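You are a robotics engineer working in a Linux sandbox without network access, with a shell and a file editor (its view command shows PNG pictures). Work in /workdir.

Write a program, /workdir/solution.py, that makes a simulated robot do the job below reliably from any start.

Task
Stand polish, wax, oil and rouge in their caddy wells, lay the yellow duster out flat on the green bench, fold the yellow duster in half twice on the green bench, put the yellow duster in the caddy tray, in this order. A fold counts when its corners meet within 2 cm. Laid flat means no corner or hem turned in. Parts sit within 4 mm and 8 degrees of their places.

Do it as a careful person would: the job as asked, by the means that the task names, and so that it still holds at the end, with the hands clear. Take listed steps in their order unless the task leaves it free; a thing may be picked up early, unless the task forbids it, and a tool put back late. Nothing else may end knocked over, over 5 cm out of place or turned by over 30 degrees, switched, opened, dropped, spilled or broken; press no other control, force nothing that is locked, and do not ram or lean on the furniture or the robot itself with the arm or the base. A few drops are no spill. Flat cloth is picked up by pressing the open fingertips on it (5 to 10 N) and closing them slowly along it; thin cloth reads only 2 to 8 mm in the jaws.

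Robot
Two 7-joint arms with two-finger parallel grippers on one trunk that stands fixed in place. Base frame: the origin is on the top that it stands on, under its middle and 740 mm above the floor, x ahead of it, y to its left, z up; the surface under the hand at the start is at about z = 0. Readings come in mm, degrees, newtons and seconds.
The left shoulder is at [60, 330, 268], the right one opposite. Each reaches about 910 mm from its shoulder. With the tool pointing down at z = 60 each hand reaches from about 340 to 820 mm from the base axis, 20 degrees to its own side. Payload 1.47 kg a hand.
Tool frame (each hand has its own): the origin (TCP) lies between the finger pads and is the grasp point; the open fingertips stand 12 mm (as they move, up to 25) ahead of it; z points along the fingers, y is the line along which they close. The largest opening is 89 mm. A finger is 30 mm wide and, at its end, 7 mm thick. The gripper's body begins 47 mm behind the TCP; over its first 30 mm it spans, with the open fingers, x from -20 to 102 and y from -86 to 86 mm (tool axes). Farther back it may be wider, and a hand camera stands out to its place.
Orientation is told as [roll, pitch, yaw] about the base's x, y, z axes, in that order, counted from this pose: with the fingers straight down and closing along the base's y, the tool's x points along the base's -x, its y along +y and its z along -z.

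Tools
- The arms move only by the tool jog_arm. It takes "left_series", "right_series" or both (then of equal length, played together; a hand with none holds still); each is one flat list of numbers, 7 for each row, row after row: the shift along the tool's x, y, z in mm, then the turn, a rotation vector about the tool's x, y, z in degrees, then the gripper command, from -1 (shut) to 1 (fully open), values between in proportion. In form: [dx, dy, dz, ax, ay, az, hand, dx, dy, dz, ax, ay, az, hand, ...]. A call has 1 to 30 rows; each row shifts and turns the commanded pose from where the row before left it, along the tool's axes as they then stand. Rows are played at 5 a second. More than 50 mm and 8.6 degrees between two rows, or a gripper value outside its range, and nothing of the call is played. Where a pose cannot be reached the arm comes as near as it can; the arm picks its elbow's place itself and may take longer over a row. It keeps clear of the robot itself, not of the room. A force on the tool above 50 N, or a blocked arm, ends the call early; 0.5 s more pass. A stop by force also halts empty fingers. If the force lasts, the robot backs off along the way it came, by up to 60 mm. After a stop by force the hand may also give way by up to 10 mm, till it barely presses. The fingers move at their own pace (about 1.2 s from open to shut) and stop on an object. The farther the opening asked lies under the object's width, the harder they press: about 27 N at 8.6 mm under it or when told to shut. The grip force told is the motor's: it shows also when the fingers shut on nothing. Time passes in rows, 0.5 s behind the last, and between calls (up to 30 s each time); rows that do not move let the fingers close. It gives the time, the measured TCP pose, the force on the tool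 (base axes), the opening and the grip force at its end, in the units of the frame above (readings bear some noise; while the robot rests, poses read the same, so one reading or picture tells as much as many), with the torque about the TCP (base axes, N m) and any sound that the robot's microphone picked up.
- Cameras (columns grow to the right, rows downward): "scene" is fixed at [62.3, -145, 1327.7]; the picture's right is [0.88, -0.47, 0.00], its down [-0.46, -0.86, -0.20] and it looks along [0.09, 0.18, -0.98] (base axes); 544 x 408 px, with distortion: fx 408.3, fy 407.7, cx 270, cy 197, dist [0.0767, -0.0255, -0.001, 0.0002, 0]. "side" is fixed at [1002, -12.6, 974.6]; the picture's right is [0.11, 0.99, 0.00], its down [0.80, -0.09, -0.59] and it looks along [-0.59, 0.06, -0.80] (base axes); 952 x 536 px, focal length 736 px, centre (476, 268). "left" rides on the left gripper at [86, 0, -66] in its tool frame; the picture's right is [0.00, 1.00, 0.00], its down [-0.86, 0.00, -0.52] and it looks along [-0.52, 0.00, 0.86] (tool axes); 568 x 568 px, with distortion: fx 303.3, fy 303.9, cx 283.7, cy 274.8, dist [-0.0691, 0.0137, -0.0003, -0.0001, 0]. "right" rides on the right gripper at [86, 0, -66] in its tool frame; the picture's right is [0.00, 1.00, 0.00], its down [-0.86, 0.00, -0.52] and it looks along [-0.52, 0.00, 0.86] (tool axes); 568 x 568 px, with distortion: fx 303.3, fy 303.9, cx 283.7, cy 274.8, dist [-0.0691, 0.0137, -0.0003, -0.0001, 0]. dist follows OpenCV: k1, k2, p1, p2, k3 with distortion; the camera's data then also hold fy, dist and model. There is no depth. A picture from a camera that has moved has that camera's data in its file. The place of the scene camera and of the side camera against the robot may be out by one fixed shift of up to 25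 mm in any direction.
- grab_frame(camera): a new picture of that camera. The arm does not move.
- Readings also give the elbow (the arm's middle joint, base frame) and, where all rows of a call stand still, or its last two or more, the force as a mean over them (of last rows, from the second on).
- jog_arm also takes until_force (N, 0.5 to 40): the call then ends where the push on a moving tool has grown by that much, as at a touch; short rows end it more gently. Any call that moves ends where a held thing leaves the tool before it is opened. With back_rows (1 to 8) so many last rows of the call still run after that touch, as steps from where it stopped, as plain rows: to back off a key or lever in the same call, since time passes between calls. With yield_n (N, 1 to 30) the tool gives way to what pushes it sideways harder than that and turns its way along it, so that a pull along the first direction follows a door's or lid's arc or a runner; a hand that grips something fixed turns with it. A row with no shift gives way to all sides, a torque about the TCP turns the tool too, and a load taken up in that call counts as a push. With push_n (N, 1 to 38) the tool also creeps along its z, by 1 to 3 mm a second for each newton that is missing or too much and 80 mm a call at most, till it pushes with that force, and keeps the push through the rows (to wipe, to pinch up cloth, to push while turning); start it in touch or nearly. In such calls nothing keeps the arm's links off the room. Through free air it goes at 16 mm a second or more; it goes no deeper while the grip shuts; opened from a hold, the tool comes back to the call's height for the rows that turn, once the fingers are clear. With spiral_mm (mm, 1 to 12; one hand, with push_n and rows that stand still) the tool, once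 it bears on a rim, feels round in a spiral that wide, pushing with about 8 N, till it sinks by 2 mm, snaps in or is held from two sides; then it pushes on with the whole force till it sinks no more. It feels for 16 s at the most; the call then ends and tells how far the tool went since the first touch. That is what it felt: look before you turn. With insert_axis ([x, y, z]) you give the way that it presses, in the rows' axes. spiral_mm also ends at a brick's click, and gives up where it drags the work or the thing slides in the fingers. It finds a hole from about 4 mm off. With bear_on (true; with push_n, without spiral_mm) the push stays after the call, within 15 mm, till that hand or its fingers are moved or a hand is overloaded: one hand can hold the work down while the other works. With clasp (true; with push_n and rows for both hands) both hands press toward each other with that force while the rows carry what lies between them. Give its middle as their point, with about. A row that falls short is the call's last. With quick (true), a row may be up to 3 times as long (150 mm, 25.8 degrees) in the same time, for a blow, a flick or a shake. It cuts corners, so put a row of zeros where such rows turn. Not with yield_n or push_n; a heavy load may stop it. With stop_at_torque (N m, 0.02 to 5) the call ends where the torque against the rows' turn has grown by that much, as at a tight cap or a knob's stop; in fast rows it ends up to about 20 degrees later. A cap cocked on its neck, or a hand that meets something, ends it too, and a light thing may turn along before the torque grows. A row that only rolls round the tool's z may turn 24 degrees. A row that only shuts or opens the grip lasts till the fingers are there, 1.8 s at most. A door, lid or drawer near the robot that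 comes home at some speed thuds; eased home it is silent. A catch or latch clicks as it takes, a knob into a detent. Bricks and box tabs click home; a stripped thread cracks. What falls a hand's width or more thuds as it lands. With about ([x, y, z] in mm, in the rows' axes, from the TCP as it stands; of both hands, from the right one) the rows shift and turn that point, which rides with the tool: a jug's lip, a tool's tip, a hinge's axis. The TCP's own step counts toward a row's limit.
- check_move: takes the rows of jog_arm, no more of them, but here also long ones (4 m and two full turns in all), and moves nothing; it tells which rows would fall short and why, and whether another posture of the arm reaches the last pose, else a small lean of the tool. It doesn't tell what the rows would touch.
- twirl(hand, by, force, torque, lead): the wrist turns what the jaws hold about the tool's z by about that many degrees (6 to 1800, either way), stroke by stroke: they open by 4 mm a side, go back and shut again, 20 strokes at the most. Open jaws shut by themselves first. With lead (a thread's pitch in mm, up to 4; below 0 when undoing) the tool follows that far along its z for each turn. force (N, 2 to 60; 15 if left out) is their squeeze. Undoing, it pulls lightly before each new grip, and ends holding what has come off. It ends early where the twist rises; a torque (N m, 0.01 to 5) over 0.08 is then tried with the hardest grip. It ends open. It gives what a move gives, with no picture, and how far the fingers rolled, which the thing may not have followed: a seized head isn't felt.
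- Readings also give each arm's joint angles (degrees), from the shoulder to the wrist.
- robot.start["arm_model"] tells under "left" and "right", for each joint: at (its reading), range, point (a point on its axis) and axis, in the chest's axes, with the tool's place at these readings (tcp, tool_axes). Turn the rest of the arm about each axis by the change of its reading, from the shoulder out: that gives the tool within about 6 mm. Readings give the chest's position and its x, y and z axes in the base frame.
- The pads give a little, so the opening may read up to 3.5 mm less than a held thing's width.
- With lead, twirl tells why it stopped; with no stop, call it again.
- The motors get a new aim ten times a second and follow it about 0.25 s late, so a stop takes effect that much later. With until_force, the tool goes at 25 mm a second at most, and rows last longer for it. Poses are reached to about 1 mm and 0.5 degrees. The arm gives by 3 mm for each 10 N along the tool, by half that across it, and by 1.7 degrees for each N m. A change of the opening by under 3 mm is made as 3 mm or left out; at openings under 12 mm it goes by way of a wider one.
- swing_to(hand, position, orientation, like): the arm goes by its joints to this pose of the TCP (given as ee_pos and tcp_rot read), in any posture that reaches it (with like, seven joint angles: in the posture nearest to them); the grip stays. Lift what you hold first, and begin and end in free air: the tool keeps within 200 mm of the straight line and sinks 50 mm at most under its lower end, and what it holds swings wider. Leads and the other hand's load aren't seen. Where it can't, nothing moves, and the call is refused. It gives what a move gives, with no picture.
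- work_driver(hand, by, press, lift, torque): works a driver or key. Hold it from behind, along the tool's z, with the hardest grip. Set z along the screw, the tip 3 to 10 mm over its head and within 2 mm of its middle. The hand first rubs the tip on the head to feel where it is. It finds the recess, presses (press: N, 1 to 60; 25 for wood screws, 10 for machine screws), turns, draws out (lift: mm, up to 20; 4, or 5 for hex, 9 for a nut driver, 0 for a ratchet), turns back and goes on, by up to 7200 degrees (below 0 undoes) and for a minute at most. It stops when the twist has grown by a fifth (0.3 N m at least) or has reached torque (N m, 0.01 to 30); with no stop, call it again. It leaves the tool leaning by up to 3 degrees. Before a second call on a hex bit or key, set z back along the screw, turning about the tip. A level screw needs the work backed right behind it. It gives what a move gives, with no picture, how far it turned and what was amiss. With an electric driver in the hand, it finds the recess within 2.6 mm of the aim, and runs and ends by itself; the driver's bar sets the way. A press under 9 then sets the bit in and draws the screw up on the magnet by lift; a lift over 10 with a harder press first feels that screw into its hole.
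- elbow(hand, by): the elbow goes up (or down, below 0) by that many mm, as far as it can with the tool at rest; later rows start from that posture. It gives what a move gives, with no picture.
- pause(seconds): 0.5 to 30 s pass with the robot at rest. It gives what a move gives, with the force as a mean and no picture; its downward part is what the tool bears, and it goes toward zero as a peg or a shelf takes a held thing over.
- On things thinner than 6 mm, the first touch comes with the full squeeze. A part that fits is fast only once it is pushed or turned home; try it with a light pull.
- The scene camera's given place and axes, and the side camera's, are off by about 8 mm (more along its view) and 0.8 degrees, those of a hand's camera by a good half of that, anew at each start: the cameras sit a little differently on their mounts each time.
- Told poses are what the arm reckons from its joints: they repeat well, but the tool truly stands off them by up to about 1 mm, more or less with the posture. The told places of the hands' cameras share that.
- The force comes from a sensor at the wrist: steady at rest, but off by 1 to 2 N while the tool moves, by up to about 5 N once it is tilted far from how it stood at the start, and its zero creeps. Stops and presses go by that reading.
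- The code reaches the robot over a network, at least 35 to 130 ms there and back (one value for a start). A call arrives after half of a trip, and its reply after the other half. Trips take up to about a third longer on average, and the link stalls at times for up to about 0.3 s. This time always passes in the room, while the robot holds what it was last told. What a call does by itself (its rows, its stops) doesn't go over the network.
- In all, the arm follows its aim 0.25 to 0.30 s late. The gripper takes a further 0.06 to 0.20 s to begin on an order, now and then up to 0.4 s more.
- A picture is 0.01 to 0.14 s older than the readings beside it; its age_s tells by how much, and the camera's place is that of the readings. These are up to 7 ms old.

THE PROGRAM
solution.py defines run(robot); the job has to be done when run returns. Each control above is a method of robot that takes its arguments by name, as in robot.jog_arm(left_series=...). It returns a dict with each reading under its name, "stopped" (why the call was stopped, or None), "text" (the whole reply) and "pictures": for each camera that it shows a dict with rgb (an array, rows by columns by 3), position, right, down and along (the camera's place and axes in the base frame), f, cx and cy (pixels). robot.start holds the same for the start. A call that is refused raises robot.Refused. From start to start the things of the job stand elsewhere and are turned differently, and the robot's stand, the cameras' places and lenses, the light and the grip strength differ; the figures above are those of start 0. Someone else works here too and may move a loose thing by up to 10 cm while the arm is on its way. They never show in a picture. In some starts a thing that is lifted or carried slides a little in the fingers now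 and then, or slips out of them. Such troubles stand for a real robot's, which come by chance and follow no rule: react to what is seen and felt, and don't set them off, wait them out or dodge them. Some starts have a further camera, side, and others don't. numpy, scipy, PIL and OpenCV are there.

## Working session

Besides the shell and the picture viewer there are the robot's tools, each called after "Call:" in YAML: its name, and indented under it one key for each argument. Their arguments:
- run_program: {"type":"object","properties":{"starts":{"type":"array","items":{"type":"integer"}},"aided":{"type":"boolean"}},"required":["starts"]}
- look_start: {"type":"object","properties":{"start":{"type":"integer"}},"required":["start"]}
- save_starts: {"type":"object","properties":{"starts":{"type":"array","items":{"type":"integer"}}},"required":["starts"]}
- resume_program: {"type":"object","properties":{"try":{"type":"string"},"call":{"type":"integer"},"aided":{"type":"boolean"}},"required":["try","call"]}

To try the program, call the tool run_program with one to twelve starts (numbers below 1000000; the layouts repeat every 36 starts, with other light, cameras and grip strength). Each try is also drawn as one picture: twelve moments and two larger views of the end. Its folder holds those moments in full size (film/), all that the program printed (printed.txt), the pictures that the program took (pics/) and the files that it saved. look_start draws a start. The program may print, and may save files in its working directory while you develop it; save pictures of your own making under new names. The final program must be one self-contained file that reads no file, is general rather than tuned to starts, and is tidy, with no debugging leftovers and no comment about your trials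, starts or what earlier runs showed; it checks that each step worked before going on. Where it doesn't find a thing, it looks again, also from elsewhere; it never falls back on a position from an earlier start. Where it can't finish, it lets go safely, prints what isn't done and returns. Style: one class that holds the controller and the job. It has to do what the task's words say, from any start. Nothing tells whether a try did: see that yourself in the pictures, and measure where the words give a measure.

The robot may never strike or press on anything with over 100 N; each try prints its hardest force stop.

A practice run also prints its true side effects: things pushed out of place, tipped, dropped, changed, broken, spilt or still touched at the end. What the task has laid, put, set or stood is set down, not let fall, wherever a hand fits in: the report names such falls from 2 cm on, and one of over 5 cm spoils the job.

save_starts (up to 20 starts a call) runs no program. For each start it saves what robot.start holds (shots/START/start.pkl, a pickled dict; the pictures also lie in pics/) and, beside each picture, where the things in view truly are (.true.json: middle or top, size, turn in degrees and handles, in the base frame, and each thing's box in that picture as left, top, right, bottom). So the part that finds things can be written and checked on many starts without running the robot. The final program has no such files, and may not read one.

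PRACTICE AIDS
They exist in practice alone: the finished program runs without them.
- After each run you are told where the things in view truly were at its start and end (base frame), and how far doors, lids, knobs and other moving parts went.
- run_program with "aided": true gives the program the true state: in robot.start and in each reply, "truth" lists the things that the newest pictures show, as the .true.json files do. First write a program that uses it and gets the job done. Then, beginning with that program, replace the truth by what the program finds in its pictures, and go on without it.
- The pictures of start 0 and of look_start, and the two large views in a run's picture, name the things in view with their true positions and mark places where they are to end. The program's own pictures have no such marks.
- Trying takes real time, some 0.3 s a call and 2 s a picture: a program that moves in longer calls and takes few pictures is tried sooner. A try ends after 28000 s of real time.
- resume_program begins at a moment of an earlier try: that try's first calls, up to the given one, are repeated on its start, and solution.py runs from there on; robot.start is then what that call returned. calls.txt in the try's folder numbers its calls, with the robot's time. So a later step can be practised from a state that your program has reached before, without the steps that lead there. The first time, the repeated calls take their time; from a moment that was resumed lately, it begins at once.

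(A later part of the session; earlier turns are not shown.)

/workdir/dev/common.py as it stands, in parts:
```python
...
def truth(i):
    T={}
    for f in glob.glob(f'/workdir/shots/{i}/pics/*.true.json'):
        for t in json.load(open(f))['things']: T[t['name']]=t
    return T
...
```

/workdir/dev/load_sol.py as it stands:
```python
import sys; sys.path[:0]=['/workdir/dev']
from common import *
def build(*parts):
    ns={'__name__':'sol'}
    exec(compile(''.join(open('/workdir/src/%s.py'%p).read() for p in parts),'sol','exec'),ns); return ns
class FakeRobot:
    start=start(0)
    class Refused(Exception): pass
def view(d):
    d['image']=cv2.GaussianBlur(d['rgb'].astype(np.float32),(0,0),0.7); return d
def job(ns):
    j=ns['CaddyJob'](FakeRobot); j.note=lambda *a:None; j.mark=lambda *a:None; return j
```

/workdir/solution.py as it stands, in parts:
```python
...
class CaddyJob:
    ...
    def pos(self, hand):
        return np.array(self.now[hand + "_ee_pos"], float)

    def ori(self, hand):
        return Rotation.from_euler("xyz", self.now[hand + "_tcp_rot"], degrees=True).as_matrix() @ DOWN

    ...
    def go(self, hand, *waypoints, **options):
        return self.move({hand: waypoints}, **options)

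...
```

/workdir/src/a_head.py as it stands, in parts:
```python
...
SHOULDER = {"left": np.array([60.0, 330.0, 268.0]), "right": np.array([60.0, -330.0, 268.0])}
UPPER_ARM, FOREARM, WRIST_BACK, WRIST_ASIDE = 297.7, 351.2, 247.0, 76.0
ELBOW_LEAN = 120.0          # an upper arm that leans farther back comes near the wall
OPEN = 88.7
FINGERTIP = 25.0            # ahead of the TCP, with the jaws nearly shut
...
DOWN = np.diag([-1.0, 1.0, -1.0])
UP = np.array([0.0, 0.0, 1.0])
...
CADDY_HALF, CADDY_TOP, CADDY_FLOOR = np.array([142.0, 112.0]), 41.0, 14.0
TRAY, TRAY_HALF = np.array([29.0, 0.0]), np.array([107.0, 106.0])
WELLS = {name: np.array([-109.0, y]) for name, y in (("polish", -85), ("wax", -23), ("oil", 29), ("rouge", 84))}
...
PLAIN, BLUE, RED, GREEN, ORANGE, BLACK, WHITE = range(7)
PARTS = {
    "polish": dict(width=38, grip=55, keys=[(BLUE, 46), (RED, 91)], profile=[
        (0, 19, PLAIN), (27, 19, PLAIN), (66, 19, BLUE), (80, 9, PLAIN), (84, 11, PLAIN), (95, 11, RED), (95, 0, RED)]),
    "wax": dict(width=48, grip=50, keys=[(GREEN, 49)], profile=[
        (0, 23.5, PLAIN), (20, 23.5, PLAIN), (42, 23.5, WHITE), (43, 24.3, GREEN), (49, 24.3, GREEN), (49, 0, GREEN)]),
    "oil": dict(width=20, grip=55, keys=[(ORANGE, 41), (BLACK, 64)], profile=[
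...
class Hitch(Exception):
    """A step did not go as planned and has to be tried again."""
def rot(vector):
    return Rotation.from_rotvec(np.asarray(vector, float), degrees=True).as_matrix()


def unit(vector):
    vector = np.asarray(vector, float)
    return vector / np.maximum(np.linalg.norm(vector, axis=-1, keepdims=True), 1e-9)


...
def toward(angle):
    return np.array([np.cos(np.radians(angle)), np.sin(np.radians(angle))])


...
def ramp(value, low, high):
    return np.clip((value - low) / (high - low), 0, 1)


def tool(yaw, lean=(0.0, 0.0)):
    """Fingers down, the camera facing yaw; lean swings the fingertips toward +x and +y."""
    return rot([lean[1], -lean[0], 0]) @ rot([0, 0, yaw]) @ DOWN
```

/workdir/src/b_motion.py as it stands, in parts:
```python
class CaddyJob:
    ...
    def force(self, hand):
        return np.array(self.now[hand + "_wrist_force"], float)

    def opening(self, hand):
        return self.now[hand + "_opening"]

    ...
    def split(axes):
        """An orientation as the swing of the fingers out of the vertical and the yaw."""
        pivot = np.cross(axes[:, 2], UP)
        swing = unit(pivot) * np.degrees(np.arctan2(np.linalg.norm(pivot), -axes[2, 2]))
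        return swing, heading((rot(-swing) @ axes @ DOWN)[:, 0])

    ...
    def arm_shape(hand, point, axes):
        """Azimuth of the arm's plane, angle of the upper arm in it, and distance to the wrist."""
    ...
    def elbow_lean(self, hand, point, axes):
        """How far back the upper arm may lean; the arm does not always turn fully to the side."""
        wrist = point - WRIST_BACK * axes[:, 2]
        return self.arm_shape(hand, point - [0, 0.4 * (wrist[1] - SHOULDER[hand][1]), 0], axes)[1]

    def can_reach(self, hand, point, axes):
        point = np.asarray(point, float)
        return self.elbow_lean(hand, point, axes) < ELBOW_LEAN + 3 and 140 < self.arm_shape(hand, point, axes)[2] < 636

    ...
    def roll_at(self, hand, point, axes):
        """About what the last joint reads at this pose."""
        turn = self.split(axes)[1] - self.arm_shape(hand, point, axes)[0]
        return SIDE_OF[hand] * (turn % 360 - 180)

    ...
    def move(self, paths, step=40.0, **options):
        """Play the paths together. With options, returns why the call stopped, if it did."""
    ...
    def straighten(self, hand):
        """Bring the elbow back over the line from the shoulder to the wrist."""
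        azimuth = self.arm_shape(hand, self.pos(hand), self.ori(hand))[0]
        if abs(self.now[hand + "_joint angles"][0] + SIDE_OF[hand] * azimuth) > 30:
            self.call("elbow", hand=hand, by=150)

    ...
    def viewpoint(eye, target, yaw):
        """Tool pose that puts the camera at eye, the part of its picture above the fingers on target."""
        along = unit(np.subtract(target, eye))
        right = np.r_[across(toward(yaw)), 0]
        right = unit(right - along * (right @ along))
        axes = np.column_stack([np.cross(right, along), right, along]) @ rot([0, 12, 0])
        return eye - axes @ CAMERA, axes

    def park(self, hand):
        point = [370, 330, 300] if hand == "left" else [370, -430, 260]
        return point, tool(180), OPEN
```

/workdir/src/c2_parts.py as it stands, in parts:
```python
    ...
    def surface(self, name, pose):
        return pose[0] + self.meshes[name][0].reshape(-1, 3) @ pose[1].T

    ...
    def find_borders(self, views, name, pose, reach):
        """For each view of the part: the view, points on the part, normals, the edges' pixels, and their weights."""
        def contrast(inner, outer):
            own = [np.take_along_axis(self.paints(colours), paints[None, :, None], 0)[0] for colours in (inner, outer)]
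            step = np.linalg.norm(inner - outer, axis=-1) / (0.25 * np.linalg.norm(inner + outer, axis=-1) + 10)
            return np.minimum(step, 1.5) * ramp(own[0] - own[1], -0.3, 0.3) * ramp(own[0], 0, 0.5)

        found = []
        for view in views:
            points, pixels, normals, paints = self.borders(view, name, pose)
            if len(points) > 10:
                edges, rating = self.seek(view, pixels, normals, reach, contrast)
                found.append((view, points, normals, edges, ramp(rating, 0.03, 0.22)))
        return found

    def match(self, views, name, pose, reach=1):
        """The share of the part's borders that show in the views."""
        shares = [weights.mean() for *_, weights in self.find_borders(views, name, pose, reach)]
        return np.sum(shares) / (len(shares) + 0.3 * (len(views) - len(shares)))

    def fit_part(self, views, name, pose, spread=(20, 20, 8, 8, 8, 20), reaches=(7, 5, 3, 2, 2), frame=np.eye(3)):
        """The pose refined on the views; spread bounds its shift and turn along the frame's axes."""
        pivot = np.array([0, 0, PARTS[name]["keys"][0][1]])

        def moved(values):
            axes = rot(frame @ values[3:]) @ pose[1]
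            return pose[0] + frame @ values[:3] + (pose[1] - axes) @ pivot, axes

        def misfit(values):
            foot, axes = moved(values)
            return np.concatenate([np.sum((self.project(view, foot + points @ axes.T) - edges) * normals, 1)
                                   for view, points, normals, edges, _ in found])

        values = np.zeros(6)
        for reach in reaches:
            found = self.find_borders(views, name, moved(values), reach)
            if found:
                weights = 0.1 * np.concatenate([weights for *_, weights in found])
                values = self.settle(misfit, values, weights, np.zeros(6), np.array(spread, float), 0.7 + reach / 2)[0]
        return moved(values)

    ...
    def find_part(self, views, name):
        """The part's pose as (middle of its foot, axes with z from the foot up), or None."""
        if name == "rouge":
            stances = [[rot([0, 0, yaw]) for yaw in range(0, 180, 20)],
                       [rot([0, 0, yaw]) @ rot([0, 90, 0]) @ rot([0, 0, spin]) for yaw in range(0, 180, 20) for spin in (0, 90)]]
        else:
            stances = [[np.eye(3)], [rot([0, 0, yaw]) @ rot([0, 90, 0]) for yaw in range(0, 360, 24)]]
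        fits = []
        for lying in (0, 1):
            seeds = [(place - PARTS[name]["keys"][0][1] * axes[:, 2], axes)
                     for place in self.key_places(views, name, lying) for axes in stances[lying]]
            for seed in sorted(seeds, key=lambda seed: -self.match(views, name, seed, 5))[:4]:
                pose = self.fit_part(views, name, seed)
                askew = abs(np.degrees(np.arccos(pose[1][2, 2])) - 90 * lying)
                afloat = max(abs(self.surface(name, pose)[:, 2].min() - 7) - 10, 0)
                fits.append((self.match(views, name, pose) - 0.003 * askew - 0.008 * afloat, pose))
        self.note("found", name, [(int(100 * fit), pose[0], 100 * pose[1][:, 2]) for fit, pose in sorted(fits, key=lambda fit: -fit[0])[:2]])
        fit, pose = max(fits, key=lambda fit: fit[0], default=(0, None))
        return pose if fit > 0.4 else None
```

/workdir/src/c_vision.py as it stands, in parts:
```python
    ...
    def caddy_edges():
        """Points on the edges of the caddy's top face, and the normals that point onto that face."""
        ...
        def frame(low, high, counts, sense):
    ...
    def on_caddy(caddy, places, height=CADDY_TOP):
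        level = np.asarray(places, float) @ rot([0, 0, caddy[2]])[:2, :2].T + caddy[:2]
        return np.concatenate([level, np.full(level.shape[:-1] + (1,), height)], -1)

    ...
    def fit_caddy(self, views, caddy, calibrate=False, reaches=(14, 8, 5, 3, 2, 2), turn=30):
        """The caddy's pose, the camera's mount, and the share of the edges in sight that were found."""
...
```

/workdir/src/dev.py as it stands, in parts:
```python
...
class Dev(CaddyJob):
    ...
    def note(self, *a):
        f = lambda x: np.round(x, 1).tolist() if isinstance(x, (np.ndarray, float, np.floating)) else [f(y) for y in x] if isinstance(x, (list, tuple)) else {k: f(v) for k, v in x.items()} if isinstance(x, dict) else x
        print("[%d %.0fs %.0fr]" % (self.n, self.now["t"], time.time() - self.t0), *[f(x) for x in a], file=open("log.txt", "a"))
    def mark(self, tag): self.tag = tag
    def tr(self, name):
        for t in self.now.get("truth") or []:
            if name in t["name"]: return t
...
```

```bash
cd /workdir; python3 - <<'E'
s=open('src/c2_parts.py').read()
s=s.replace("found.append((view, points, normals, edges, ramp(rating, 0.03, 0.22)))","found.append((view, points, normals, edges, paints, ramp(rating, 0.03, 0.22)))")
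s=s.replace("normals, the edges' pixels, and their weights","normals, the edges' pixels, paints and weights")
s=s.replace("shares = [weights.mean() for *_, weights in self.find_borders(views, name, pose, reach)]",
 "shares = [np.average(weights, weights=np.where(paints == WHITE, 0.2, 1))\n                  for *_, paints, weights in self.find_borders(views, name, pose, reach)]")
s=s.replace("for view, points, normals, edges, _ in found","for view, points, normals, edges, *_ in found")
s=s.replace("spread=(20, 20, 8, 8, 8, 20)","spread=(20, 20, 8, 14, 14, 20)")
open('src/c2_parts.py','w').write(s)
E
cat > src/d_parts.py <<'E'
    # ---------------------------------------------------------------- handling the parts

    def leaning(self, point, axes):
        """The left hand's pose, leant outward as far as is needed to keep the elbow off the wall."""
        point = np.asarray(point, float)
        degree = rot(np.cross(UP, unit((point - SHOULDER["left"]) * [1, 1, 0])))
        for _ in range(40):
            if self.elbow_lean("left", point, axes) <= ELBOW_LEAN:
                break
            axes = degree @ axes
        return point, axes

    def look_from(self, eye, target, yaw):
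        self.move({"left": [self.viewpoint(eye, target, yaw)], "right": [self.park("right")]})
        self.straighten("left")
        return self.picture()

    def survey(self, wide=False):
        """Pictures of the bench from three sides, or more; finds the caddy in them."""
        self.mark("survey")
        stands = [([400, -60, 420], [380, 180, 30], 90), ([560, 230, 410], [370, 190, 30], 180), ([400, 420, 420], [390, 200, 30], 270)]
        if wide:
            stands += [([380, 260, 520], [380, 400, 30], 90), ([380, 120, 480], [380, -60, 30], 270), ([350, 150, 480], [420, 120, 30], 30)]
        views = [self.look_from(*stand) for stand in stands]
        for guess in (self.caddy, *map(self.find_caddy, views)):
            if guess is not None:
                caddy, mount, share = self.fit_caddy(views, guess, calibrate=self.caddy is None)
                self.note("caddy", caddy, mount, 100 * share)
                if share > 0.65:
                    self.caddy, self.mount = caddy, mount
                    return views
        if not wide:
            return self.survey(True)
        raise Hitch("the caddy is nowhere to be seen")

    def find_parts(self, wanted):
        """Poses of the parts, looking from more sides unless the wanted ones show at once."""
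        for wide in (False, True):
            views = self.survey(wide)
            poses = {name: self.find_part(views, name) for name in PARTS}
            if all(poses[name] is not None for name in wanted):
                break
        return {name: pose for name, pose in poses.items() if pose is not None}

    def in_well(self, name, pose):
        if pose is None:
            return False
        middle = pose[0] + 35 * pose[1][:, 2] - self.on_caddy(self.caddy, WELLS[name], CADDY_FLOOR + 35)
        return np.linalg.norm(middle[:2]) < 8 and abs(middle[2]) < 11 and abs(pose[1][2, 2]) > 0.95

    def obstacles(self, poses):
        """Points on these parts, on the caddy and on the foot of the left arm."""
        pillar = [[*(SHOULDER["left"][:2] + radius * toward(angle)), height]
                  for angle in range(-120, 121, 10) for radius, height in ((68, 10), (55, 50), (55, 90), (55, 130))]
        return np.concatenate([self.on_caddy(self.caddy, self.caddy_edges()[0]), pillar,
                               *(self.surface(name, pose) for name, pose in poses.items())])

    @staticmethod
    def clearance(point, axes, opening, obstacles):
        """The least gap between the points and the hand, on its way in along its z."""
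        x, y, z = ((obstacles - point) @ axes).T
        y = np.abs(y) - opening / 2
        finger = np.max([np.abs(x) - 15, -y, y - 9 - 0.7 * np.maximum(-z, 0), z - FINGERTIP], 0)
        body = np.max([x - 102, -x - np.where(z < -77, 45, 20), y + opening / 2 - 86, z + 47], 0)
        return np.minimum(finger, body).min()

    def grasp(self, name, pose, spin, pitch):
        """Tool pose and width for a grip, spun about the part's axis and pitched away from it."""
        part, (foot, frame) = PARTS[name], pose
        axes = frame @ rot([0, 0, spin]) @ rot([0, pitch, 0]) @ DOWN
        width = 36 if name == "rouge" and spin % 180 else part["width"]
        point = foot + frame[:, 2] * np.interp(abs(pitch), (0, 45), (part["grip"], max(0.53 * part["profile"][-1][0], 32)))
        lowest = (point + (FINGERTIP - 2) * axes[:, 2])[2] - 15 * abs(axes[2, 0]) - (width / 2 + 20) * abs(axes[2, 1])
        back = max(self.surface(name, pose)[:, 2].min() + 4 - lowest, 0) / max(-axes[2, 2], 0.1)
        return point - back * axes[:, 2], axes, width, back

    def plan_grasp(self, name, poses, rng):
        """Spin and pitch of the best grip: along the part if it can be, else so that it can be stood up."""
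        pose, plans = poses[name], []
        others = self.obstacles({other: at for other, at in poses.items() if other != name})
        if pose[1][2, 2] > 0.75:
            choices = [(spin, pitch) for spin in range(0, 360, 90 if name == "rouge" else 10) for pitch in (0, 20, 35, 50)]
        else:
            level = np.degrees(np.arctan2(pose[1][2, 1], pose[1][2, 0]))
            level = 90 * round(level / 90) if name == "rouge" else level
            choices = [(level + (pitch < 0) * 180 + 180, pitch) for pitch in (55, 65, 72, 90, 105, 120, -60, -75, -90, -105, -120)]
        for spin, pitch in choices:
            point, axes, width, back = self.grasp(name, pose, spin, pitch)
            roll = abs(self.roll_at("left", point, axes))
            if roll > 160 or back > 16 or not self.can_reach("left", point, axes):
                continue
            gap = min(self.clearance(point, axes, width + 20, others), 3 + self.clearance(point, axes, 200, self.surface(name, pose)),
                      point[2] - 47 * axes[2, 2] + min(102 * axes[2, 0], -20 * axes[2, 0]) - 9)
            regrips = 0 if pitch == 0 and width == PARTS[name]["width"] else 1 if 0 <= pitch < 80 else 2
            tilt = np.degrees(np.arccos(-axes[2, 2]))
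            cost = 30 * regrips + 8 * max(6 - gap, 0) - min(gap, 20) + 0.03 * roll + 0.1 * tilt + rng.uniform(0, 2)
            plans.append((cost, spin, pitch, gap))
        self.note("plans", name, sorted(plans)[:2])
        if not plans or min(plans)[3] < -4:
            raise Hitch(f"there is no room to grip the {name}")
        return min(plans)[1:3]

    def take(self, name, poses, rng):
        """Grip the part; returns how it lies in the hand: its foot in the tool's frame and the pitch."""
        spin, pitch = self.plan_grasp(name, poses, rng)
        point, axes, width, _ = self.grasp(name, poses[name], spin, pitch)
        hover = point - 75 * axes[:, 2]
        self.go("left", (*self.leaning([*hover[:2], 240], axes), OPEN))
        self.straighten("left")
        self.go("left", self.leaning(hover, axes))
        self.mark(name + "_hover")
        view = self.picture()
        pose = self.fit_part([view], name, poses[name], (10, 10, 1.5, 3, 3, 10), (16, 10, 6, 4, 3))
        share = self.match([view], name, pose, 3)
        self.note("hover", name, pose[0], 100 * pose[1][:, 2], 100 * share)
        if share < 0.4 or np.linalg.norm(pose[0] - poses[name][0]) > 14:
            raise Hitch(f"the {name} is no longer where it was")
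        point, axes, width, _ = self.grasp(name, pose, spin, pitch)
        self.go("left", (None, None, width + 20, 2), self.leaning(point - 45 * axes[:, 2], axes), step=20)
        if self.go("left", (point, axes), step=5, until_force=6):
            raise Hitch(f"the hand met something on its way to the {name}")
        self.go("left", (None, None, width - 8, 4), (None, None, None, 2))
        self.note("gripped", name, self.opening("left"), self.pos("left"), self.force("left"))
        if not -5 < self.opening("left") - width < 3:
            raise Hitch(f"the {name} is not square in the jaws")
        return (pose[0] - self.pos("left")) @ self.ori("left") * [1, 0, 1], pitch, width

    def check_part(self, view, name, hold):
        """How the part lies in the hand by now."""
        foot, pitch, width = hold
        if abs(self.opening("left") - width) > 5.5:
            raise Hitch(f"the {name} has left the hand")
        point, axes = self.pos("left"), self.ori("left")
        spin = 0 if width == PARTS[name]["width"] else 90
        start = point + axes @ foot, axes @ DOWN @ rot([0, -pitch, 0]) @ rot([0, 0, spin])
        pose = self.fit_part([view], name, start, (4, 0.7, 8, 0.7, 8, 0.7), (24, 14, 8, 5, 4), axes)
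        share, top = self.match([view], name, pose, 4), pose[1][:, 2] @ axes
        seen = (pose[0] - point) @ axes * [1, 0, 1], np.degrees(np.arctan2(top[0], -top[2])), width
        self.note("in hand", name, "was", hold, "seen", seen, 100 * share)
        moved = np.linalg.norm(seen[0] - foot) > 3 or abs(seen[1] - pitch) > 3
        return seen if share > 0.35 and moved else hold

    def lift_over(self, name, poses, place, axes):
        """Take what the hand holds to this place, no higher than the way asks for."""
        point, now = self.pos("left"), self.ori("left")
        points = self.obstacles({other: at for other, at in poses.items() if other != name})
        way = np.linspace(point[:2], place, 40)
        aside = np.linalg.norm(points[:, None, :2] - way, axis=2).min(1)
        reach = np.linalg.norm(self.surface(name, poses[name])[:, :2] - point[:2], axis=1).max()
        hang = point[2] - self.surface(name, poses[name])[:, 2].min()
        tops = points[:, 2] + np.where(aside < reach + 15, hang, np.where(aside < 70, FINGERTIP + 8, 0))
        height = max(CADDY_TOP + hang, tops[aside < 135].max(initial=0), point[2]) + 16
        self.go("left", (point + 14 * UP,), self.leaning([*point[:2], height], now), self.leaning([*place, height], axes), step=25)
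        self.straighten("left")

    def release(self, width):
        """Open the jaws and draw the hand off what it has set down."""
        point, axes = self.pos("left"), self.ori("left")
        clear = point - 50 * axes[:, 2]
        self.go("left", (None, None, min(width + 16, OPEN), 4), self.leaning(clear, axes), self.leaning(clear + 45 * UP, axes), step=20)
        yaw = self.split(axes)[1]
        self.go("left", (*self.leaning([max(clear[0], 340), clear[1], 260], tool(yaw)), OPEN))

    def seat(self, name, poses, hold):
        """Stand the part in its well."""
        self.lift_over(name, poses, self.on_caddy(self.caddy, WELLS[name] + [80, 0])[:2], tool(270 + self.caddy[2]))

        def over_well(height):
            axes = tool(270 + self.caddy[2]) @ rot([0, hold[1], 0])
            return self.on_caddy(self.caddy, WELLS[name], height) - axes @ hold[0], axes

        point, axes = over_well(CADDY_TOP + 17)
        self.go("left", ([*self.pos("left")[:2], point[2]], axes), (point, axes), (None, None, None, 2), step=25)
        self.mark(name + "_held")
        view = self.picture()
        hold = self.check_part(view, name, hold)
        caddy, _, share = self.fit_caddy([view], self.caddy, reaches=(18, 10, 6, 4, 4), turn=0.3)
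        self.note("well", self.on_caddy(caddy, WELLS[name]), "was", self.on_caddy(self.caddy, WELLS[name]), 100 * share)
        shift = np.linalg.norm(self.on_caddy(caddy, WELLS[name]) - self.on_caddy(self.caddy, WELLS[name]))
        if share < 0.3:
            raise Hitch("the caddy is no longer where it was")
        if shift > 3:
            self.caddy = caddy
        self.go("left", over_well(CADDY_TOP + 7), step=10)
        self.go("left", over_well(CADDY_FLOOR - 8), step=4, until_force=4)

        def depth():
            return CADDY_TOP - (self.pos("left") + self.ori("left") @ hold[0])[2]

        self.note("down", name, depth(), self.force("left"))
        for spiral in (4, 7):
            if depth() < 20:
                self.go("left", (None, None, None, 3), push_n=8, spiral_mm=spiral)
                self.note("spiral", name, depth(), self.force("left"))
        if depth() < 12:
            raise Hitch(f"the {name} does not go into its well")
        self.release(hold[2])

    def set_in_tray(self, name, poses, hold):
        """Stand the part in the tray, or lay it there so that the next grip can stand it up."""
        def stance():
            pitch = hold[1]
            standing = -15 < pitch < 80
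            axes = tool(self.caddy[2] + (90 if pitch > -15 else 270)) @ rot([0, pitch - (0 if standing else 90 * np.sign(pitch)), 0])
            bottom = self.surface(name, (axes @ hold[0], axes @ DOWN @ rot([0, -pitch, 0]) @ rot([0, 0, spin])))[:, 2].min()
            return np.array([*place, CADDY_FLOOR - bottom]), axes

        spin = 0 if hold[2] == PARTS[name]["width"] else 90
        others = self.obstacles({other: at for other, at in poses.items() if other != name})
        places = self.on_caddy(self.caddy, TRAY + [[10, -45], [10, 0], [45, -45], [45, 20], [-20, 30]])[:, :2]
        place = max(places, key=lambda place: min(np.linalg.norm(others[:, :2] - place, axis=1).min(), 55))
        point, axes = stance()
        yaw, swing = self.split(axes)[1], self.split(self.ori("left"))[1]
        self.lift_over(name, poses, place, rot([0, 0, yaw - swing]) @ self.ori("left"))
        self.go("left", (point + 45 * UP, axes), (None, None, None, 2), step=20)
        self.mark(name + "_tray")
        hold = self.check_part(self.picture(), name, hold)
        point, axes = stance()
        self.go("left", (point + 14 * UP, axes), step=15)
        self.go("left", (point - 14 * UP,), step=3, until_force=3)
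        self.note("tray", name, self.pos("left") - point, self.force("left"))
        self.release(hold[2])

    def back_off(self):
        """Put down in the tray whatever part the left hand has, and raise the hand."""
        width = self.opening("left")
        if width > self.grip["left"] + 3 and self.pos("left")[2] > 85:
            place = self.on_caddy(self.caddy, TRAY)[:2]
            height = max(self.pos("left")[2], 125)
            self.go("left", self.leaning([*self.pos("left")[:2], height], self.ori("left")), ([*place, height],), step=25)
            self.go("left", ([*place, CADDY_FLOOR + FINGERTIP],), step=4, until_force=3)
        self.release(width if width > self.grip["left"] + 3 else self.grip["left"] - 16)

    def fill_wells(self, rng):
        """Stand the parts in their wells, in order; returns those that are not there in the end."""
        tries = dict.fromkeys(PARTS, 0)
        while True:
            hopeful = [name for name in PARTS if tries[name] < 9]
            poses = self.find_parts(hopeful)
            missing = [name for name in PARTS if not self.in_well(name, poses.get(name))]
            name = next((name for name in missing if name in hopeful), None)
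            if name is None:
                return missing
            tries[name] += 1
            if name not in poses:
                tries[name] += 3
                continue
            try:
                hold = self.take(name, poses, rng)
                if hold[1] == 0 and hold[2] == PARTS[name]["width"]:
                    self.seat(name, poses, hold)
                else:
                    self.set_in_tray(name, poses, hold)
            except Hitch as hitch:
                self.note("HITCH", hitch)
                self.back_off()

E
cat > src/x6.py <<'E'
FULL = dict(polish='brass polish bottle', wax='wax tin', oil='small oil bottle', rouge='red rouge bar')
class X(Dev):
    def picture(self):
        v = Dev.picture(self); key = self.tag.split("_")[0]
        t = self.tr(FULL[key]) if key in FULL else None
        if t: self.note("TRUE", self.tag, t["centre"], t["yaw"], t["tilt"])
        return v
def run(robot):
    j = X(robot); rng = np.random.default_rng(1)
    try: j.note("MISSING", j.fill_wells(rng))
    except Hitch as e: j.note("FAILED", e)
E
cat dev/dry.py
```

```text
"""Kinematic dry run: a fake robot that follows rows exactly and serves saved pictures."""
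import sys,os; sys.path[:0]=['/workdir','/workdir/dev']
from common import *
import solution as S
class Dry:
    class Refused(Exception): pass
    def __init__(s,i,pics):
        s.start=start(i); s.start['truth']=list(truth(i).values()); s.now=dict(s.start); s.pics=pics; s.k=0
    def jog_arm(s,until_force=None,**kw):
        for h in S.HANDS:
            if h+'_series' not in kw: continue
            p=np.array(s.now[h+'_ee_pos']);R=Rotation.from_euler('xyz',s.now[h+'_tcp_rot'],degrees=True).as_matrix()@DOWN
            rows=np.reshape(kw[h+'_series'],(-1,7)); assert len(rows)<=30
            if until_force==2.5: rows=rows[:2]
            for r in rows:
                assert np.linalg.norm(r[:3])<=50 and np.linalg.norm(r[3:6])<=8.6,r
                p=p+R@r[:3];R=R@rot(r[3:6])
                az,lean,reach=S.CaddyJob.arm_shape(h,p,R); lean=S.CaddyJob.elbow_lean(S.CaddyJob,h,p,R)
                if lean>123 or reach>640 or reach<138 or abs(S.CaddyJob.roll_at(S.CaddyJob,h,p,R))>168: print('WARN',h,p.round(),round(lean),round(reach),round(S.CaddyJob.roll_at(S.CaddyJob,h,p,R)))
            s.now[h+'_ee_pos']=p.tolist();s.now[h+'_tcp_rot']=Rotation.from_matrix(R@DOWN).as_euler('xyz',degrees=True).tolist();s.now[h+'_opening']=max(3,(rows[-1,6]+1)*44.35)
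        s.now['t']+=0.2*len(rows)+.5; s.now['stopped']=None
        return dict(s.now)
    def swing_to(s,**k): return dict(s.now)
    def grab_frame(s,camera):
        if camera!='left': raise s.Refused()
        d=s.pics[min(s.k,len(s.pics)-1)]; s.k+=1
        return dict(pictures={'left':{k:d[k] for k in 'rgb position right down along f fy cx cy dist'.split()}},truth=d['truth'])
if __name__=='__main__':
    os.makedirs('/tmp/dry',exist_ok=True); os.chdir('/tmp/dry'); os.system('rm -f /tmp/dry/*')
    pics=loads('005_start0/p*_s[123].pkl')+sum([loads(p+'.pkl') for p in sys.argv[1:]],[])
    S.run(Dry(0,pics)); print(open('log.txt').read())
```

```bash
cd /workdir; python3 - <<'E'
s=open('src/d_parts.py').read()
s=s.replace("level + (pitch < 0) * 180 + 180, pitch","level + (pitch < 0) * 180, pitch")
s=s.replace('''        yaw, swing = self.split(axes)[1], self.split(self.ori("left"))[1]
        self.lift_over(name, poses, place, rot([0, 0, yaw - swing]) @ self.ori("left"))''','''        turn = self.split(axes)[1] - self.split(self.ori("left"))[1]
        self.lift_over(name, poses, place, rot([0, 0, turn]) @ self.ori("left"))''')
open('src/d_parts.py','w').write(s)
s=open('src/c2_parts.py').read()
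s=s.replace('''        return pose if fit > 0.4 else None
''','''        if fit < 0.4:
            return None
        foot, axes = pose
        if name == "rouge" and axes[2, 2] < 0.7 and axes[:2, 2] @ (foot - SHOULDER["left"])[:2] < 0:
            # Its ends are alike: the one farther from the arm counts as the top.
            return foot + PARTS[name]["profile"][-1][0] * axes[:, 2], axes @ rot([180, 0, 0])
        return pose
''')
open('src/c2_parts.py','w').write(s)
E
cat > dev/dry3.py <<'E'
"""Kinematic world for the parts."""
import sys,os; sys.path[:0]=['/workdir/dev']
from load_sol import *
S=build('a_head','b_motion','c_vision','c2_parts','d_parts'); J=S['CaddyJob']; P=S['PARTS']
FULL=dict(polish='brass polish bottle',wax='wax tin',oil='small oil bottle',rouge='red rouge bar')
def true_pose(n,t):
    L=t['size'][2]; c=np.array(t['centre'])
    if t['tilt']>60:
        A=rot([0,0,t['yaw']-90])@rot([0,90,0])
        if n=='polish' and c[0]<200: A=rot([0,0,180])@rot([0,90,0])
        if n=='rouge':
            A=rot([0,0,t['yaw']+(90 if c[2]<15 else 0)])@rot([0,90,0])@rot([0,0,90 if c[2]<15 else 0])
            if A[:2,2]@(c[:2]-[60,330])<0: A=A@rot([180,0,0])
    else: A=rot([t['tilt'],0,0])@rot([0,0,t['yaw']])
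    return c-A[:,2]*L/2,A
class World:
    class Refused(Exception): pass
    def __init__(s,i):
        s.start=start(i); s.now=dict(s.start); T=truth(i); s.poses={n:true_pose(n,T[f]) for n,f in FULL.items()}; s.held=None; s.warn=set(); s.cad=T['oak polishing caddy']['centre']
    def elbow(s,**k): return dict(s.now)
    def jog_arm(s,until_force=None,**kw):
        stop=None
        for h in S['HANDS']:
            if h+'_series' not in kw: continue
            p=np.array(s.now[h+'_ee_pos']);R=Rotation.from_euler('xyz',s.now[h+'_tcp_rot'],degrees=True).as_matrix()@DOWN
            rows=np.reshape(kw[h+'_series'],(-1,7)); assert len(rows)<=30
            for r in rows:
                assert np.linalg.norm(r[:3])<=50 and np.linalg.norm(r[3:6])<=8.6,r
                p=p+R@r[:3];R=R@rot(r[3:6]); w=(r[6]+1)*44.35
                az,lean,reach=J.arm_shape(h,p,R); lean=J.elbow_lean(J,h,p,R); roll=J.roll_at(J,h,p,R)
                if lean>123.5 or reach>640 or reach<138 or abs(roll)>168: s.warn.add((h,str(p.round(-1)),round(lean),round(reach),round(roll)))
                if h!='left': continue
                if s.held and w>s.held[3]: s.held=None
                for n,(f,A) in s.poses.items():
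                    q=(s.j.surface(n,(f,A))-p)@R; near=(abs(q[:,0])<26)&(abs(q[:,2])<20)
                    if not s.held and near.any() and abs(q[near,1]).max()<26 and w<np.ptp(q[near,1])-3: s.held=(n,(f-p)@R,R.T@A,np.ptp(q[near,1]))
                if s.held:
                    s.poses[s.held[0]]=(p+R@s.held[1],R@s.held[2]); w=s.held[3]
                    pts=s.j.surface(s.held[0],s.poses[s.held[0]])
                    if until_force and pts[:,2].min()<14: stop='touch'; break
                    for n in s.poses:
                        if n!=s.held[0]:
                            d=np.linalg.norm(pts[::5,None]-s.j.surface(n,s.poses[n])[::3],axis=2).min()
                            if d<6: s.warn.add(('near',s.held[0],n))
                for n in s.poses:
                    if not (s.held and s.held[0]==n):
                        c=s.j.clearance(p,R,w,s.j.surface(n,s.poses[n]))
                        if c<-0.5 and (w>60 or n!=s.j.cur): s.warn.add(('hit',s.j.cur,n,str(p.round(-1))))
            s.now[h+'_ee_pos']=p.tolist();s.now[h+'_tcp_rot']=Rotation.from_matrix(R@DOWN).as_euler('xyz',degrees=True).tolist();s.now[h+'_opening']=w
        s.now['t']+=0.2*len(rows)+.5; s.now['stopped']=stop
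        return dict(s.now)
class D(J):
    cur=None
    def mark(s,t): pass
    def note(s,*a):
        if a[0]=='plans': s.cur=a[1]; s.log.append('%s(%d,%d g%d)'%(a[1][0],*a[2][0][1:]) if a[2] else a[1]+' none')
        if a[0]=='HITCH': s.log.append(str(a[1]))
    def picture(s): return None
    def find_caddy(s,v): return np.array([*s.robot.cad[:2],0.])
    def fit_caddy(s,v,c,**k): return c,s.mount,1
    def find_part(s,v,n): return s.robot.poses[n]
    def fit_part(s,v,n,*a): return s.robot.poses[n]
    def match(s,*a): return 1
if __name__=='__main__':
  for i in (map(int,sys.argv[1:]) if sys.argv[1:] else range(36)):
    w=World(i); j=D(w); w.j=j; j.log=[]
    m=j.fill_wells(np.random.default_rng(0))
    print(i,m,'%ds'%w.now['t'],*j.log[:12],list(w.warn)[:3])
E
python3 dev/dry3.py
```

```text
0 [] 155s p(90,0 g9) w(220,0 g24) o(70,0 g17) r(0,0 g33) []
1 ['polish'] 258s p(360,-120 g-14) there is no room to grip the polish p(360,-120 g-14) there is no room to grip the polish p(360,-120 g-14) there is no room to grip the polish p(360,-120 g-14) there is no room to grip the polish p(360,-120 g-14) there is no room to grip the polish p(360,-120 g-14) there is no room to grip the polish []
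2 [] 190s p(160,0 g10) w(300,0 g25) o(70,0 g17) r(90,0 g17) r(180,0 g29) []
3 [] 187s p(180,72 g20) p(0,0 g9) w(40,0 g20) o(90,0 g17) r(0,0 g33) []
4 [] 186s p(80,0 g10) w(190,0 g12) o(50,0 g17) r(180,72 g34) r(0,0 g33) []
5 [] 156s p(140,0 g10) w(120,0 g20) o(90,0 g17) r(180,0 g38) [('left', '[390. 310. 360.]', 109, 420, -172)]
6 [] 160s p(170,0 g9) w(190,0 g40) o(40,0 g17) r(0,0 g15) []
7 ['rouge'] 487s p(180,105 g25) p(180,90 g21) p(180,72 g6) p(0,35 g7) w(150,0 g41) o(70,0 g17) r(-90,90 g52) r(90,-90 g37) r(-90,90 g37) r(90,-90 g37) r(90,-90 g37) r(-90,90 g37) []
8 ['rouge'] 383s p(60,0 g10) w(140,0 g20) o(70,0 g17) r(-90,90 g52) r(90,-90 g37) r(-90,90 g37) r(-90,90 g37) r(90,-90 g37) r(-90,90 g37) r(90,-90 g37) r(-90,90 g37) r(-90,90 g37) [('left', '[410. 290. 330.]', 105, 411, -169)]
9 [] 189s p(160,0 g10) w(180,0 g37) o(80,0 g17) r(180,72 g34) r(180,0 g33) []
10 [] 151s p(20,0 g10) w(20,0 g8) o(80,0 g12) r(0,0 g38) []
11 ['rouge'] 390s p(120,0 g10) w(10,0 g34) o(80,0 g17) r(90,90 g52) r(90,90 g37) r(90,90 g37) r(270,-90 g37) r(90,90 g37) r(90,90 g37) r(90,90 g37) r(90,90 g37) r(270,-90 g37) []
12 [] 149s p(290,0 g10) w(310,0 g25) o(140,0 g17) r(0,0 g38) []
13 [] 152s p(0,0 g10) w(250,0 g29) o(60,0 g17) r(180,0 g38) []
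14 ['rouge'] 385s p(180,0 g10) w(20,0 g1) o(50,0 g17) r(90,90 g52) r(90,90 g37) r(270,-90 g37) r(90,90 g37) r(270,-90 g37) r(90,90 g37) r(90,90 g37) r(270,-90 g37) r(90,90 g37) []
15 [] 154s p(60,0 g10) w(170,0 g24) o(70,0 g17) r(0,0 g38) []
16 ['rouge'] 390s p(80,0 g10) w(180,0 g22) o(70,0 g17) r(90,90 g52) r(90,90 g37) r(270,-90 g37) r(90,90 g37) r(90,90 g37) r(270,-90 g37) r(90,90 g37) r(90,90 g37) r(90,90 g37) [('left', '[400. 310. 270.]', 106, 365, -173)]
17 [] 149s p(60,0 g10) w(70,0 g24) o(100,0 g13) r(180,0 g30) []
18 [] 151s p(30,0 g10) w(80,0 g22) o(120,0 g17) r(0,0 g38) []
19 ['polish', 'oil'] 573s p(360,-90 g39) p(360,-90 g38) p(180,90 g24) p(360,-90 g38) p(180,90 g24) p(180,90 g23) p(180,90 g23) p(180,90 g23) p(360,-90 g38) w(160,0 g24) o(10,0 g10) the oil is not square in the jaws []
20 [] 184s p(160,0 g10) w(60,0 g24) o(80,0 g17) r(180,72 g34) r(0,0 g33) []
21 [] 152s p(280,0 g10) w(330,0 g41) o(160,0 g17) r(0,0 g38) []
22 [] 152s p(190,0 g10) w(160,0 g9) o(50,0 g17) r(0,0 g15) []
23 [] 152s p(30,50 g12) w(120,0 g27) o(80,0 g17) r(0,0 g38) []
24 [] 151s p(150,0 g10) w(180,0 g27) o(80,0 g17) r(0,0 g15) []
25 [] 148s p(180,0 g7) w(20,0 g27) o(100,0 g17) r(0,0 g28) [('left', '[360. 350. 350.]', 115, 396, 169)]
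26 [] 193s p(30,0 g10) w(20,0 g36) o(70,0 g17) r(180,65 g21) r(180,0 g32) [('left', '[370. 350. 320.]', 114, 378, 169)]
27 [] 155s p(270,0 g10) w(80,0 g27) o(80,0 g16) r(180,0 g19) [('left', '[400. 350. 320.]', 108, 397, 170)]
28 [] 181s p(180,0 g10) w(130,0 g33) o(350,0 g17) r(270,20 g12) r(0,0 g29) [('left', '[350. 290. 330.]', 117, 378, -168)]
29 [] 186s p(180,72 g34) p(320,0 g10) w(180,0 g31) o(80,0 g11) r(0,0 g31) []
30 [] 226s p(360,-90 g39) p(180,72 g5) p(160,0 g10) w(190,0 g27) o(60,0 g16) r(0,0 g38) []
31 [] 156s p(20,0 g10) w(130,0 g24) o(50,0 g17) r(180,0 g38) []
32 [] 182s p(300,0 g10) w(290,0 g28) o(80,0 g17) r(270,0 g5) r(0,0 g30) []
33 ['rouge'] 387s p(0,0 g10) w(90,0 g25) o(80,0 g17) r(90,90 g52) r(90,90 g37) r(270,-90 g37) r(90,90 g37) r(90,90 g37) r(270,-90 g37) r(90,90 g37) r(270,-90 g37) r(90,90 g37) []
34 [] 212s p(180,72 g34) p(0,0 g9) w(40,0 g20) o(70,0 g17) r(180,65 g21) r(0,0 g32) [('left', '[350. 300. 340.]', 117, 381, -170), ('left', '[580.  60. 240.]', 40, 652, 23), ('left', '[580.  60. 200.]', 41, 640, 23)]
35 ['rouge'] 388s p(0,0 g10) w(10,0 g40) o(70,0 g17) r(90,90 g52) r(90,90 g37) r(90,90 g37) r(270,-90 g37) r(90,90 g37) r(270,-90 g37) r(90,90 g37) r(90,90 g37) r(270,-90 g37) []sol:693: RuntimeWarning: invalid value encountered in arccos
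```

```bash
cd /workdir; python3 - <<'E'
s=open('src/d_parts.py').read()
s=s.replace('''        """The left hand's pose, leant outward as far as is needed to keep the elbow off the wall."""''','''        """The left hand's pose, leant as far as is needed to keep the elbow off the wall and the wrist in reach."""''')
s=s.replace('''            if self.elbow_lean("left", point, axes) <= ELBOW_LEAN:
                break
            axes = degree @ axes
''','''            if self.elbow_lean("left", point, axes) > ELBOW_LEAN:
                axes = degree @ axes
            elif self.arm_shape("left", point, axes)[2] > REACH[1] - 8:
                axes = degree.T @ axes
''')
s=s.replace("(point + (FINGERTIP - 2) * axes[:, 2])[2] - 15 * abs(axes[2, 0])","(point + (FINGERTIP + 2) * axes[:, 2])[2] - 13 * abs(axes[2, 0])")
s=s.replace("[:, 2].min() + 4 - lowest","[:, 2].min() + 2 - lowest")
s=s.replace("if roll > 160 or back > 16 or","if roll > 168 or back > 24 or")
s=s.replace("0.03 * roll + 0.1 * tilt","0.02 * roll + 0.3 * max(roll - 130, 0) + 0.1 * tilt")
s=s.replace("tilt = np.degrees(np.arccos(-axes[2, 2]))","tilt = np.linalg.norm(self.split(axes)[0])")
s=s.replace("TRAY + [[10, -45], [10, 0], [45, -45], [45, 20], [-20, 30]])","TRAY + np.outer([10, 45, -20], [1, 0]) + [0, -45 if standing else 35])")
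s=s.replace("            standing = -15 < pitch < 80\n","")
s=s.replace('''        spin = 0 if hold[2] == PARTS[name]["width"] else 90
        others''','''        standing, spin = -15 < hold[1] < 80, 0 if hold[2] == PARTS[name]["width"] else 90
        others''')
s=s.replace("(90 if pitch > -15 else 270)","(90 if standing or pitch > 0 else 270)")
open('src/d_parts.py','w').write(s)
s=open('src/b_motion.py').read()
s=s.replace("140 < self.arm_shape(hand, point, axes)[2] < 636","REACH[0] < self.arm_shape(hand, point, axes)[2] < REACH[1]")
open('src/b_motion.py','w').write(s)
s=open('src/a_head.py').read()
s=s.replace("ELBOW_LEAN =","REACH = 120.0, 636.0        # from the shoulder to the wrist\nELBOW_LEAN =")
open('src/a_head.py','w').write(s)
s=open('src/c2_parts.py').read()
s=s.replace("np.degrees(np.arccos(pose[1][2, 2]))","np.degrees(np.arccos(min(pose[1][2, 2], 1)))")
open('src/c2_parts.py','w').write(s)
E
python3 dev/dry3.py | cut -c1-200
```

```text
0 [] 155s p(100,0 g10) w(190,0 g24) o(100,0 g17) r(0,0 g33) []
1 [] 220s p(360,-105 g7) p(179,72 g12) p(270,0 g9) w(200,0 g26) o(60,0 g17) r(0,0 g5) [('left', '[190. 270.  50.]', 120, 135, 18), ('left', '[190. 270.  40.]', 115, 135, 18), ('left', '[190. 270.  30.
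2 [] 158s p(230,0 g10) w(300,0 g25) o(100,0 g17) r(180,0 g3) []
3 [] 193s p(180,72 g20) p(270,0 g9) w(20,0 g25) o(40,0 g17) r(0,0 g33) []
4 [] 185s p(50,0 g10) w(260,0 g21) o(70,0 g17) r(180,72 g35) r(0,0 g32) []
5 [] 155s p(130,0 g10) w(110,0 g23) o(130,0 g17) r(180,0 g38) [('left', '[390. 310. 360.]', 109, 420, -172)]
6 [] 159s p(160,0 g10) w(190,0 g40) o(70,0 g17) r(0,0 g15) []
7 [] 258s p(180,105 g25) p(180,72 g14) p(270,0 g9) w(200,0 g27) o(60,0 g17) r(-90,72 g35) r(0,0 g10) []
8 [] 191s p(80,0 g10) w(260,0 g18) o(60,0 g17) r(-90,72 g35) r(0,0 g10) [('left', '[410. 290. 330.]', 105, 411, -169)]
9 [] 188s p(120,0 g10) w(240,0 g23) o(70,0 g17) r(180,72 g35) r(180,0 g32) []
10 [] 149s p(320,0 g10) w(140,0 g16) o(80,0 g12) r(0,0 g38) []
11 [] 186s p(120,0 g10) w(30,0 g23) o(90,0 g17) r(90,65 g22) r(180,0 g10) []
12 [] 157s p(320,0 g10) w(270,0 g25) o(340,0 g17) r(0,0 g38) []
13 [] 154s p(300,0 g10) w(230,0 g36) o(80,0 g17) r(180,0 g38) []
14 [] 182s p(180,0 g10) w(90,0 g12) o(80,0 g17) r(90,65 g22) r(180,0 g10) []
15 [] 153s p(60,0 g10) w(170,0 g24) o(80,0 g17) r(0,0 g38) []
16 [] 189s p(60,0 g10) w(190,0 g21) o(80,0 g17) r(90,72 g35) r(180,0 g10) [('left', '[400. 310. 270.]', 106, 365, -173)]
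17 [] 148s p(80,0 g10) w(80,0 g27) o(100,0 g13) r(180,0 g30) []
18 [] 155s p(20,0 g10) w(30,0 g27) o(110,0 g17) r(0,0 g38) []
19 ['oil'] 403s p(360,-90 g41) p(180,72 g13) p(270,0 g9) w(150,0 g23) o(10,0 g10) the oil is not square in the jaws o(10,0 g10) the oil is not square in the jaws o(10,0 g10) the oil is not square in t
20 [] 183s p(230,0 g10) w(80,0 g34) o(60,0 g17) r(180,72 g35) r(0,0 g32) []
21 [] 148s p(310,0 g10) w(10,0 g21) o(170,0 g16) r(0,0 g38) []
22 [] 151s p(180,0 g10) w(170,0 g9) o(70,0 g17) r(0,0 g15) []
23 [] 151s p(310,0 g9) w(270,0 g27) o(100,0 g17) r(0,0 g38) []
24 [] 150s p(150,0 g10) w(230,0 g27) o(70,0 g17) r(0,0 g15) []
25 [] 156s p(180,0 g7) w(330,0 g24) o(100,0 g17) r(180,0 g28) [('left', '[360. 350. 350.]', 115, 396, 169)]
26 [] 187s p(10,0 g10) w(350,0 g21) o(70,0 g17) r(180,72 g35) r(0,0 g32) [('left', '[370. 350. 320.]', 114, 378, 169)]
27 [] 155s p(300,0 g10) w(50,0 g27) o(70,0 g17) r(180,0 g19) [('left', '[400. 350. 320.]', 108, 397, 170)]
28 [] 184s p(210,0 g9) w(110,0 g24) o(340,0 g16) r(270,20 g12) r(0,0 g29) [('left', '[350. 290. 330.]', 117, 378, -168)]
29 [] 187s p(180,72 g35) p(270,0 g10) w(200,0 g21) o(90,0 g11) r(0,0 g31) []
30 [] 230s p(360,-90 g41) p(180,72 g13) p(270,0 g9) w(200,0 g26) o(80,0 g17) r(0,0 g38) []
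31 [] 155s p(20,0 g10) w(260,0 g24) o(90,0 g17) r(180,0 g38) []
32 [] 182s p(300,0 g10) w(280,0 g37) o(80,0 g17) r(270,20 g8) r(0,0 g29) [('left', '[300. 200.  60.]', 107, 129, -43), ('left', '[300. 200.  70.]', 113, 130, -43), ('left', '[300. 200.  70.]', 112, 13
33 [] 188s p(280,0 g10) w(90,0 g25) o(60,0 g17) r(90,72 g35) r(180,0 g10) []
34 [] 224s p(180,65 g22) p(270,0 g10) w(20,0 g32) o(70,0 g17) r(180,72 g35) r(180,0 g32) [('left', '[350. 300. 340.]', 117, 381, -170)]
35 [] 187s p(330,0 g10) w(10,0 g40) o(50,0 g17) r(90,72 g35) r(180,0 g10) []
```

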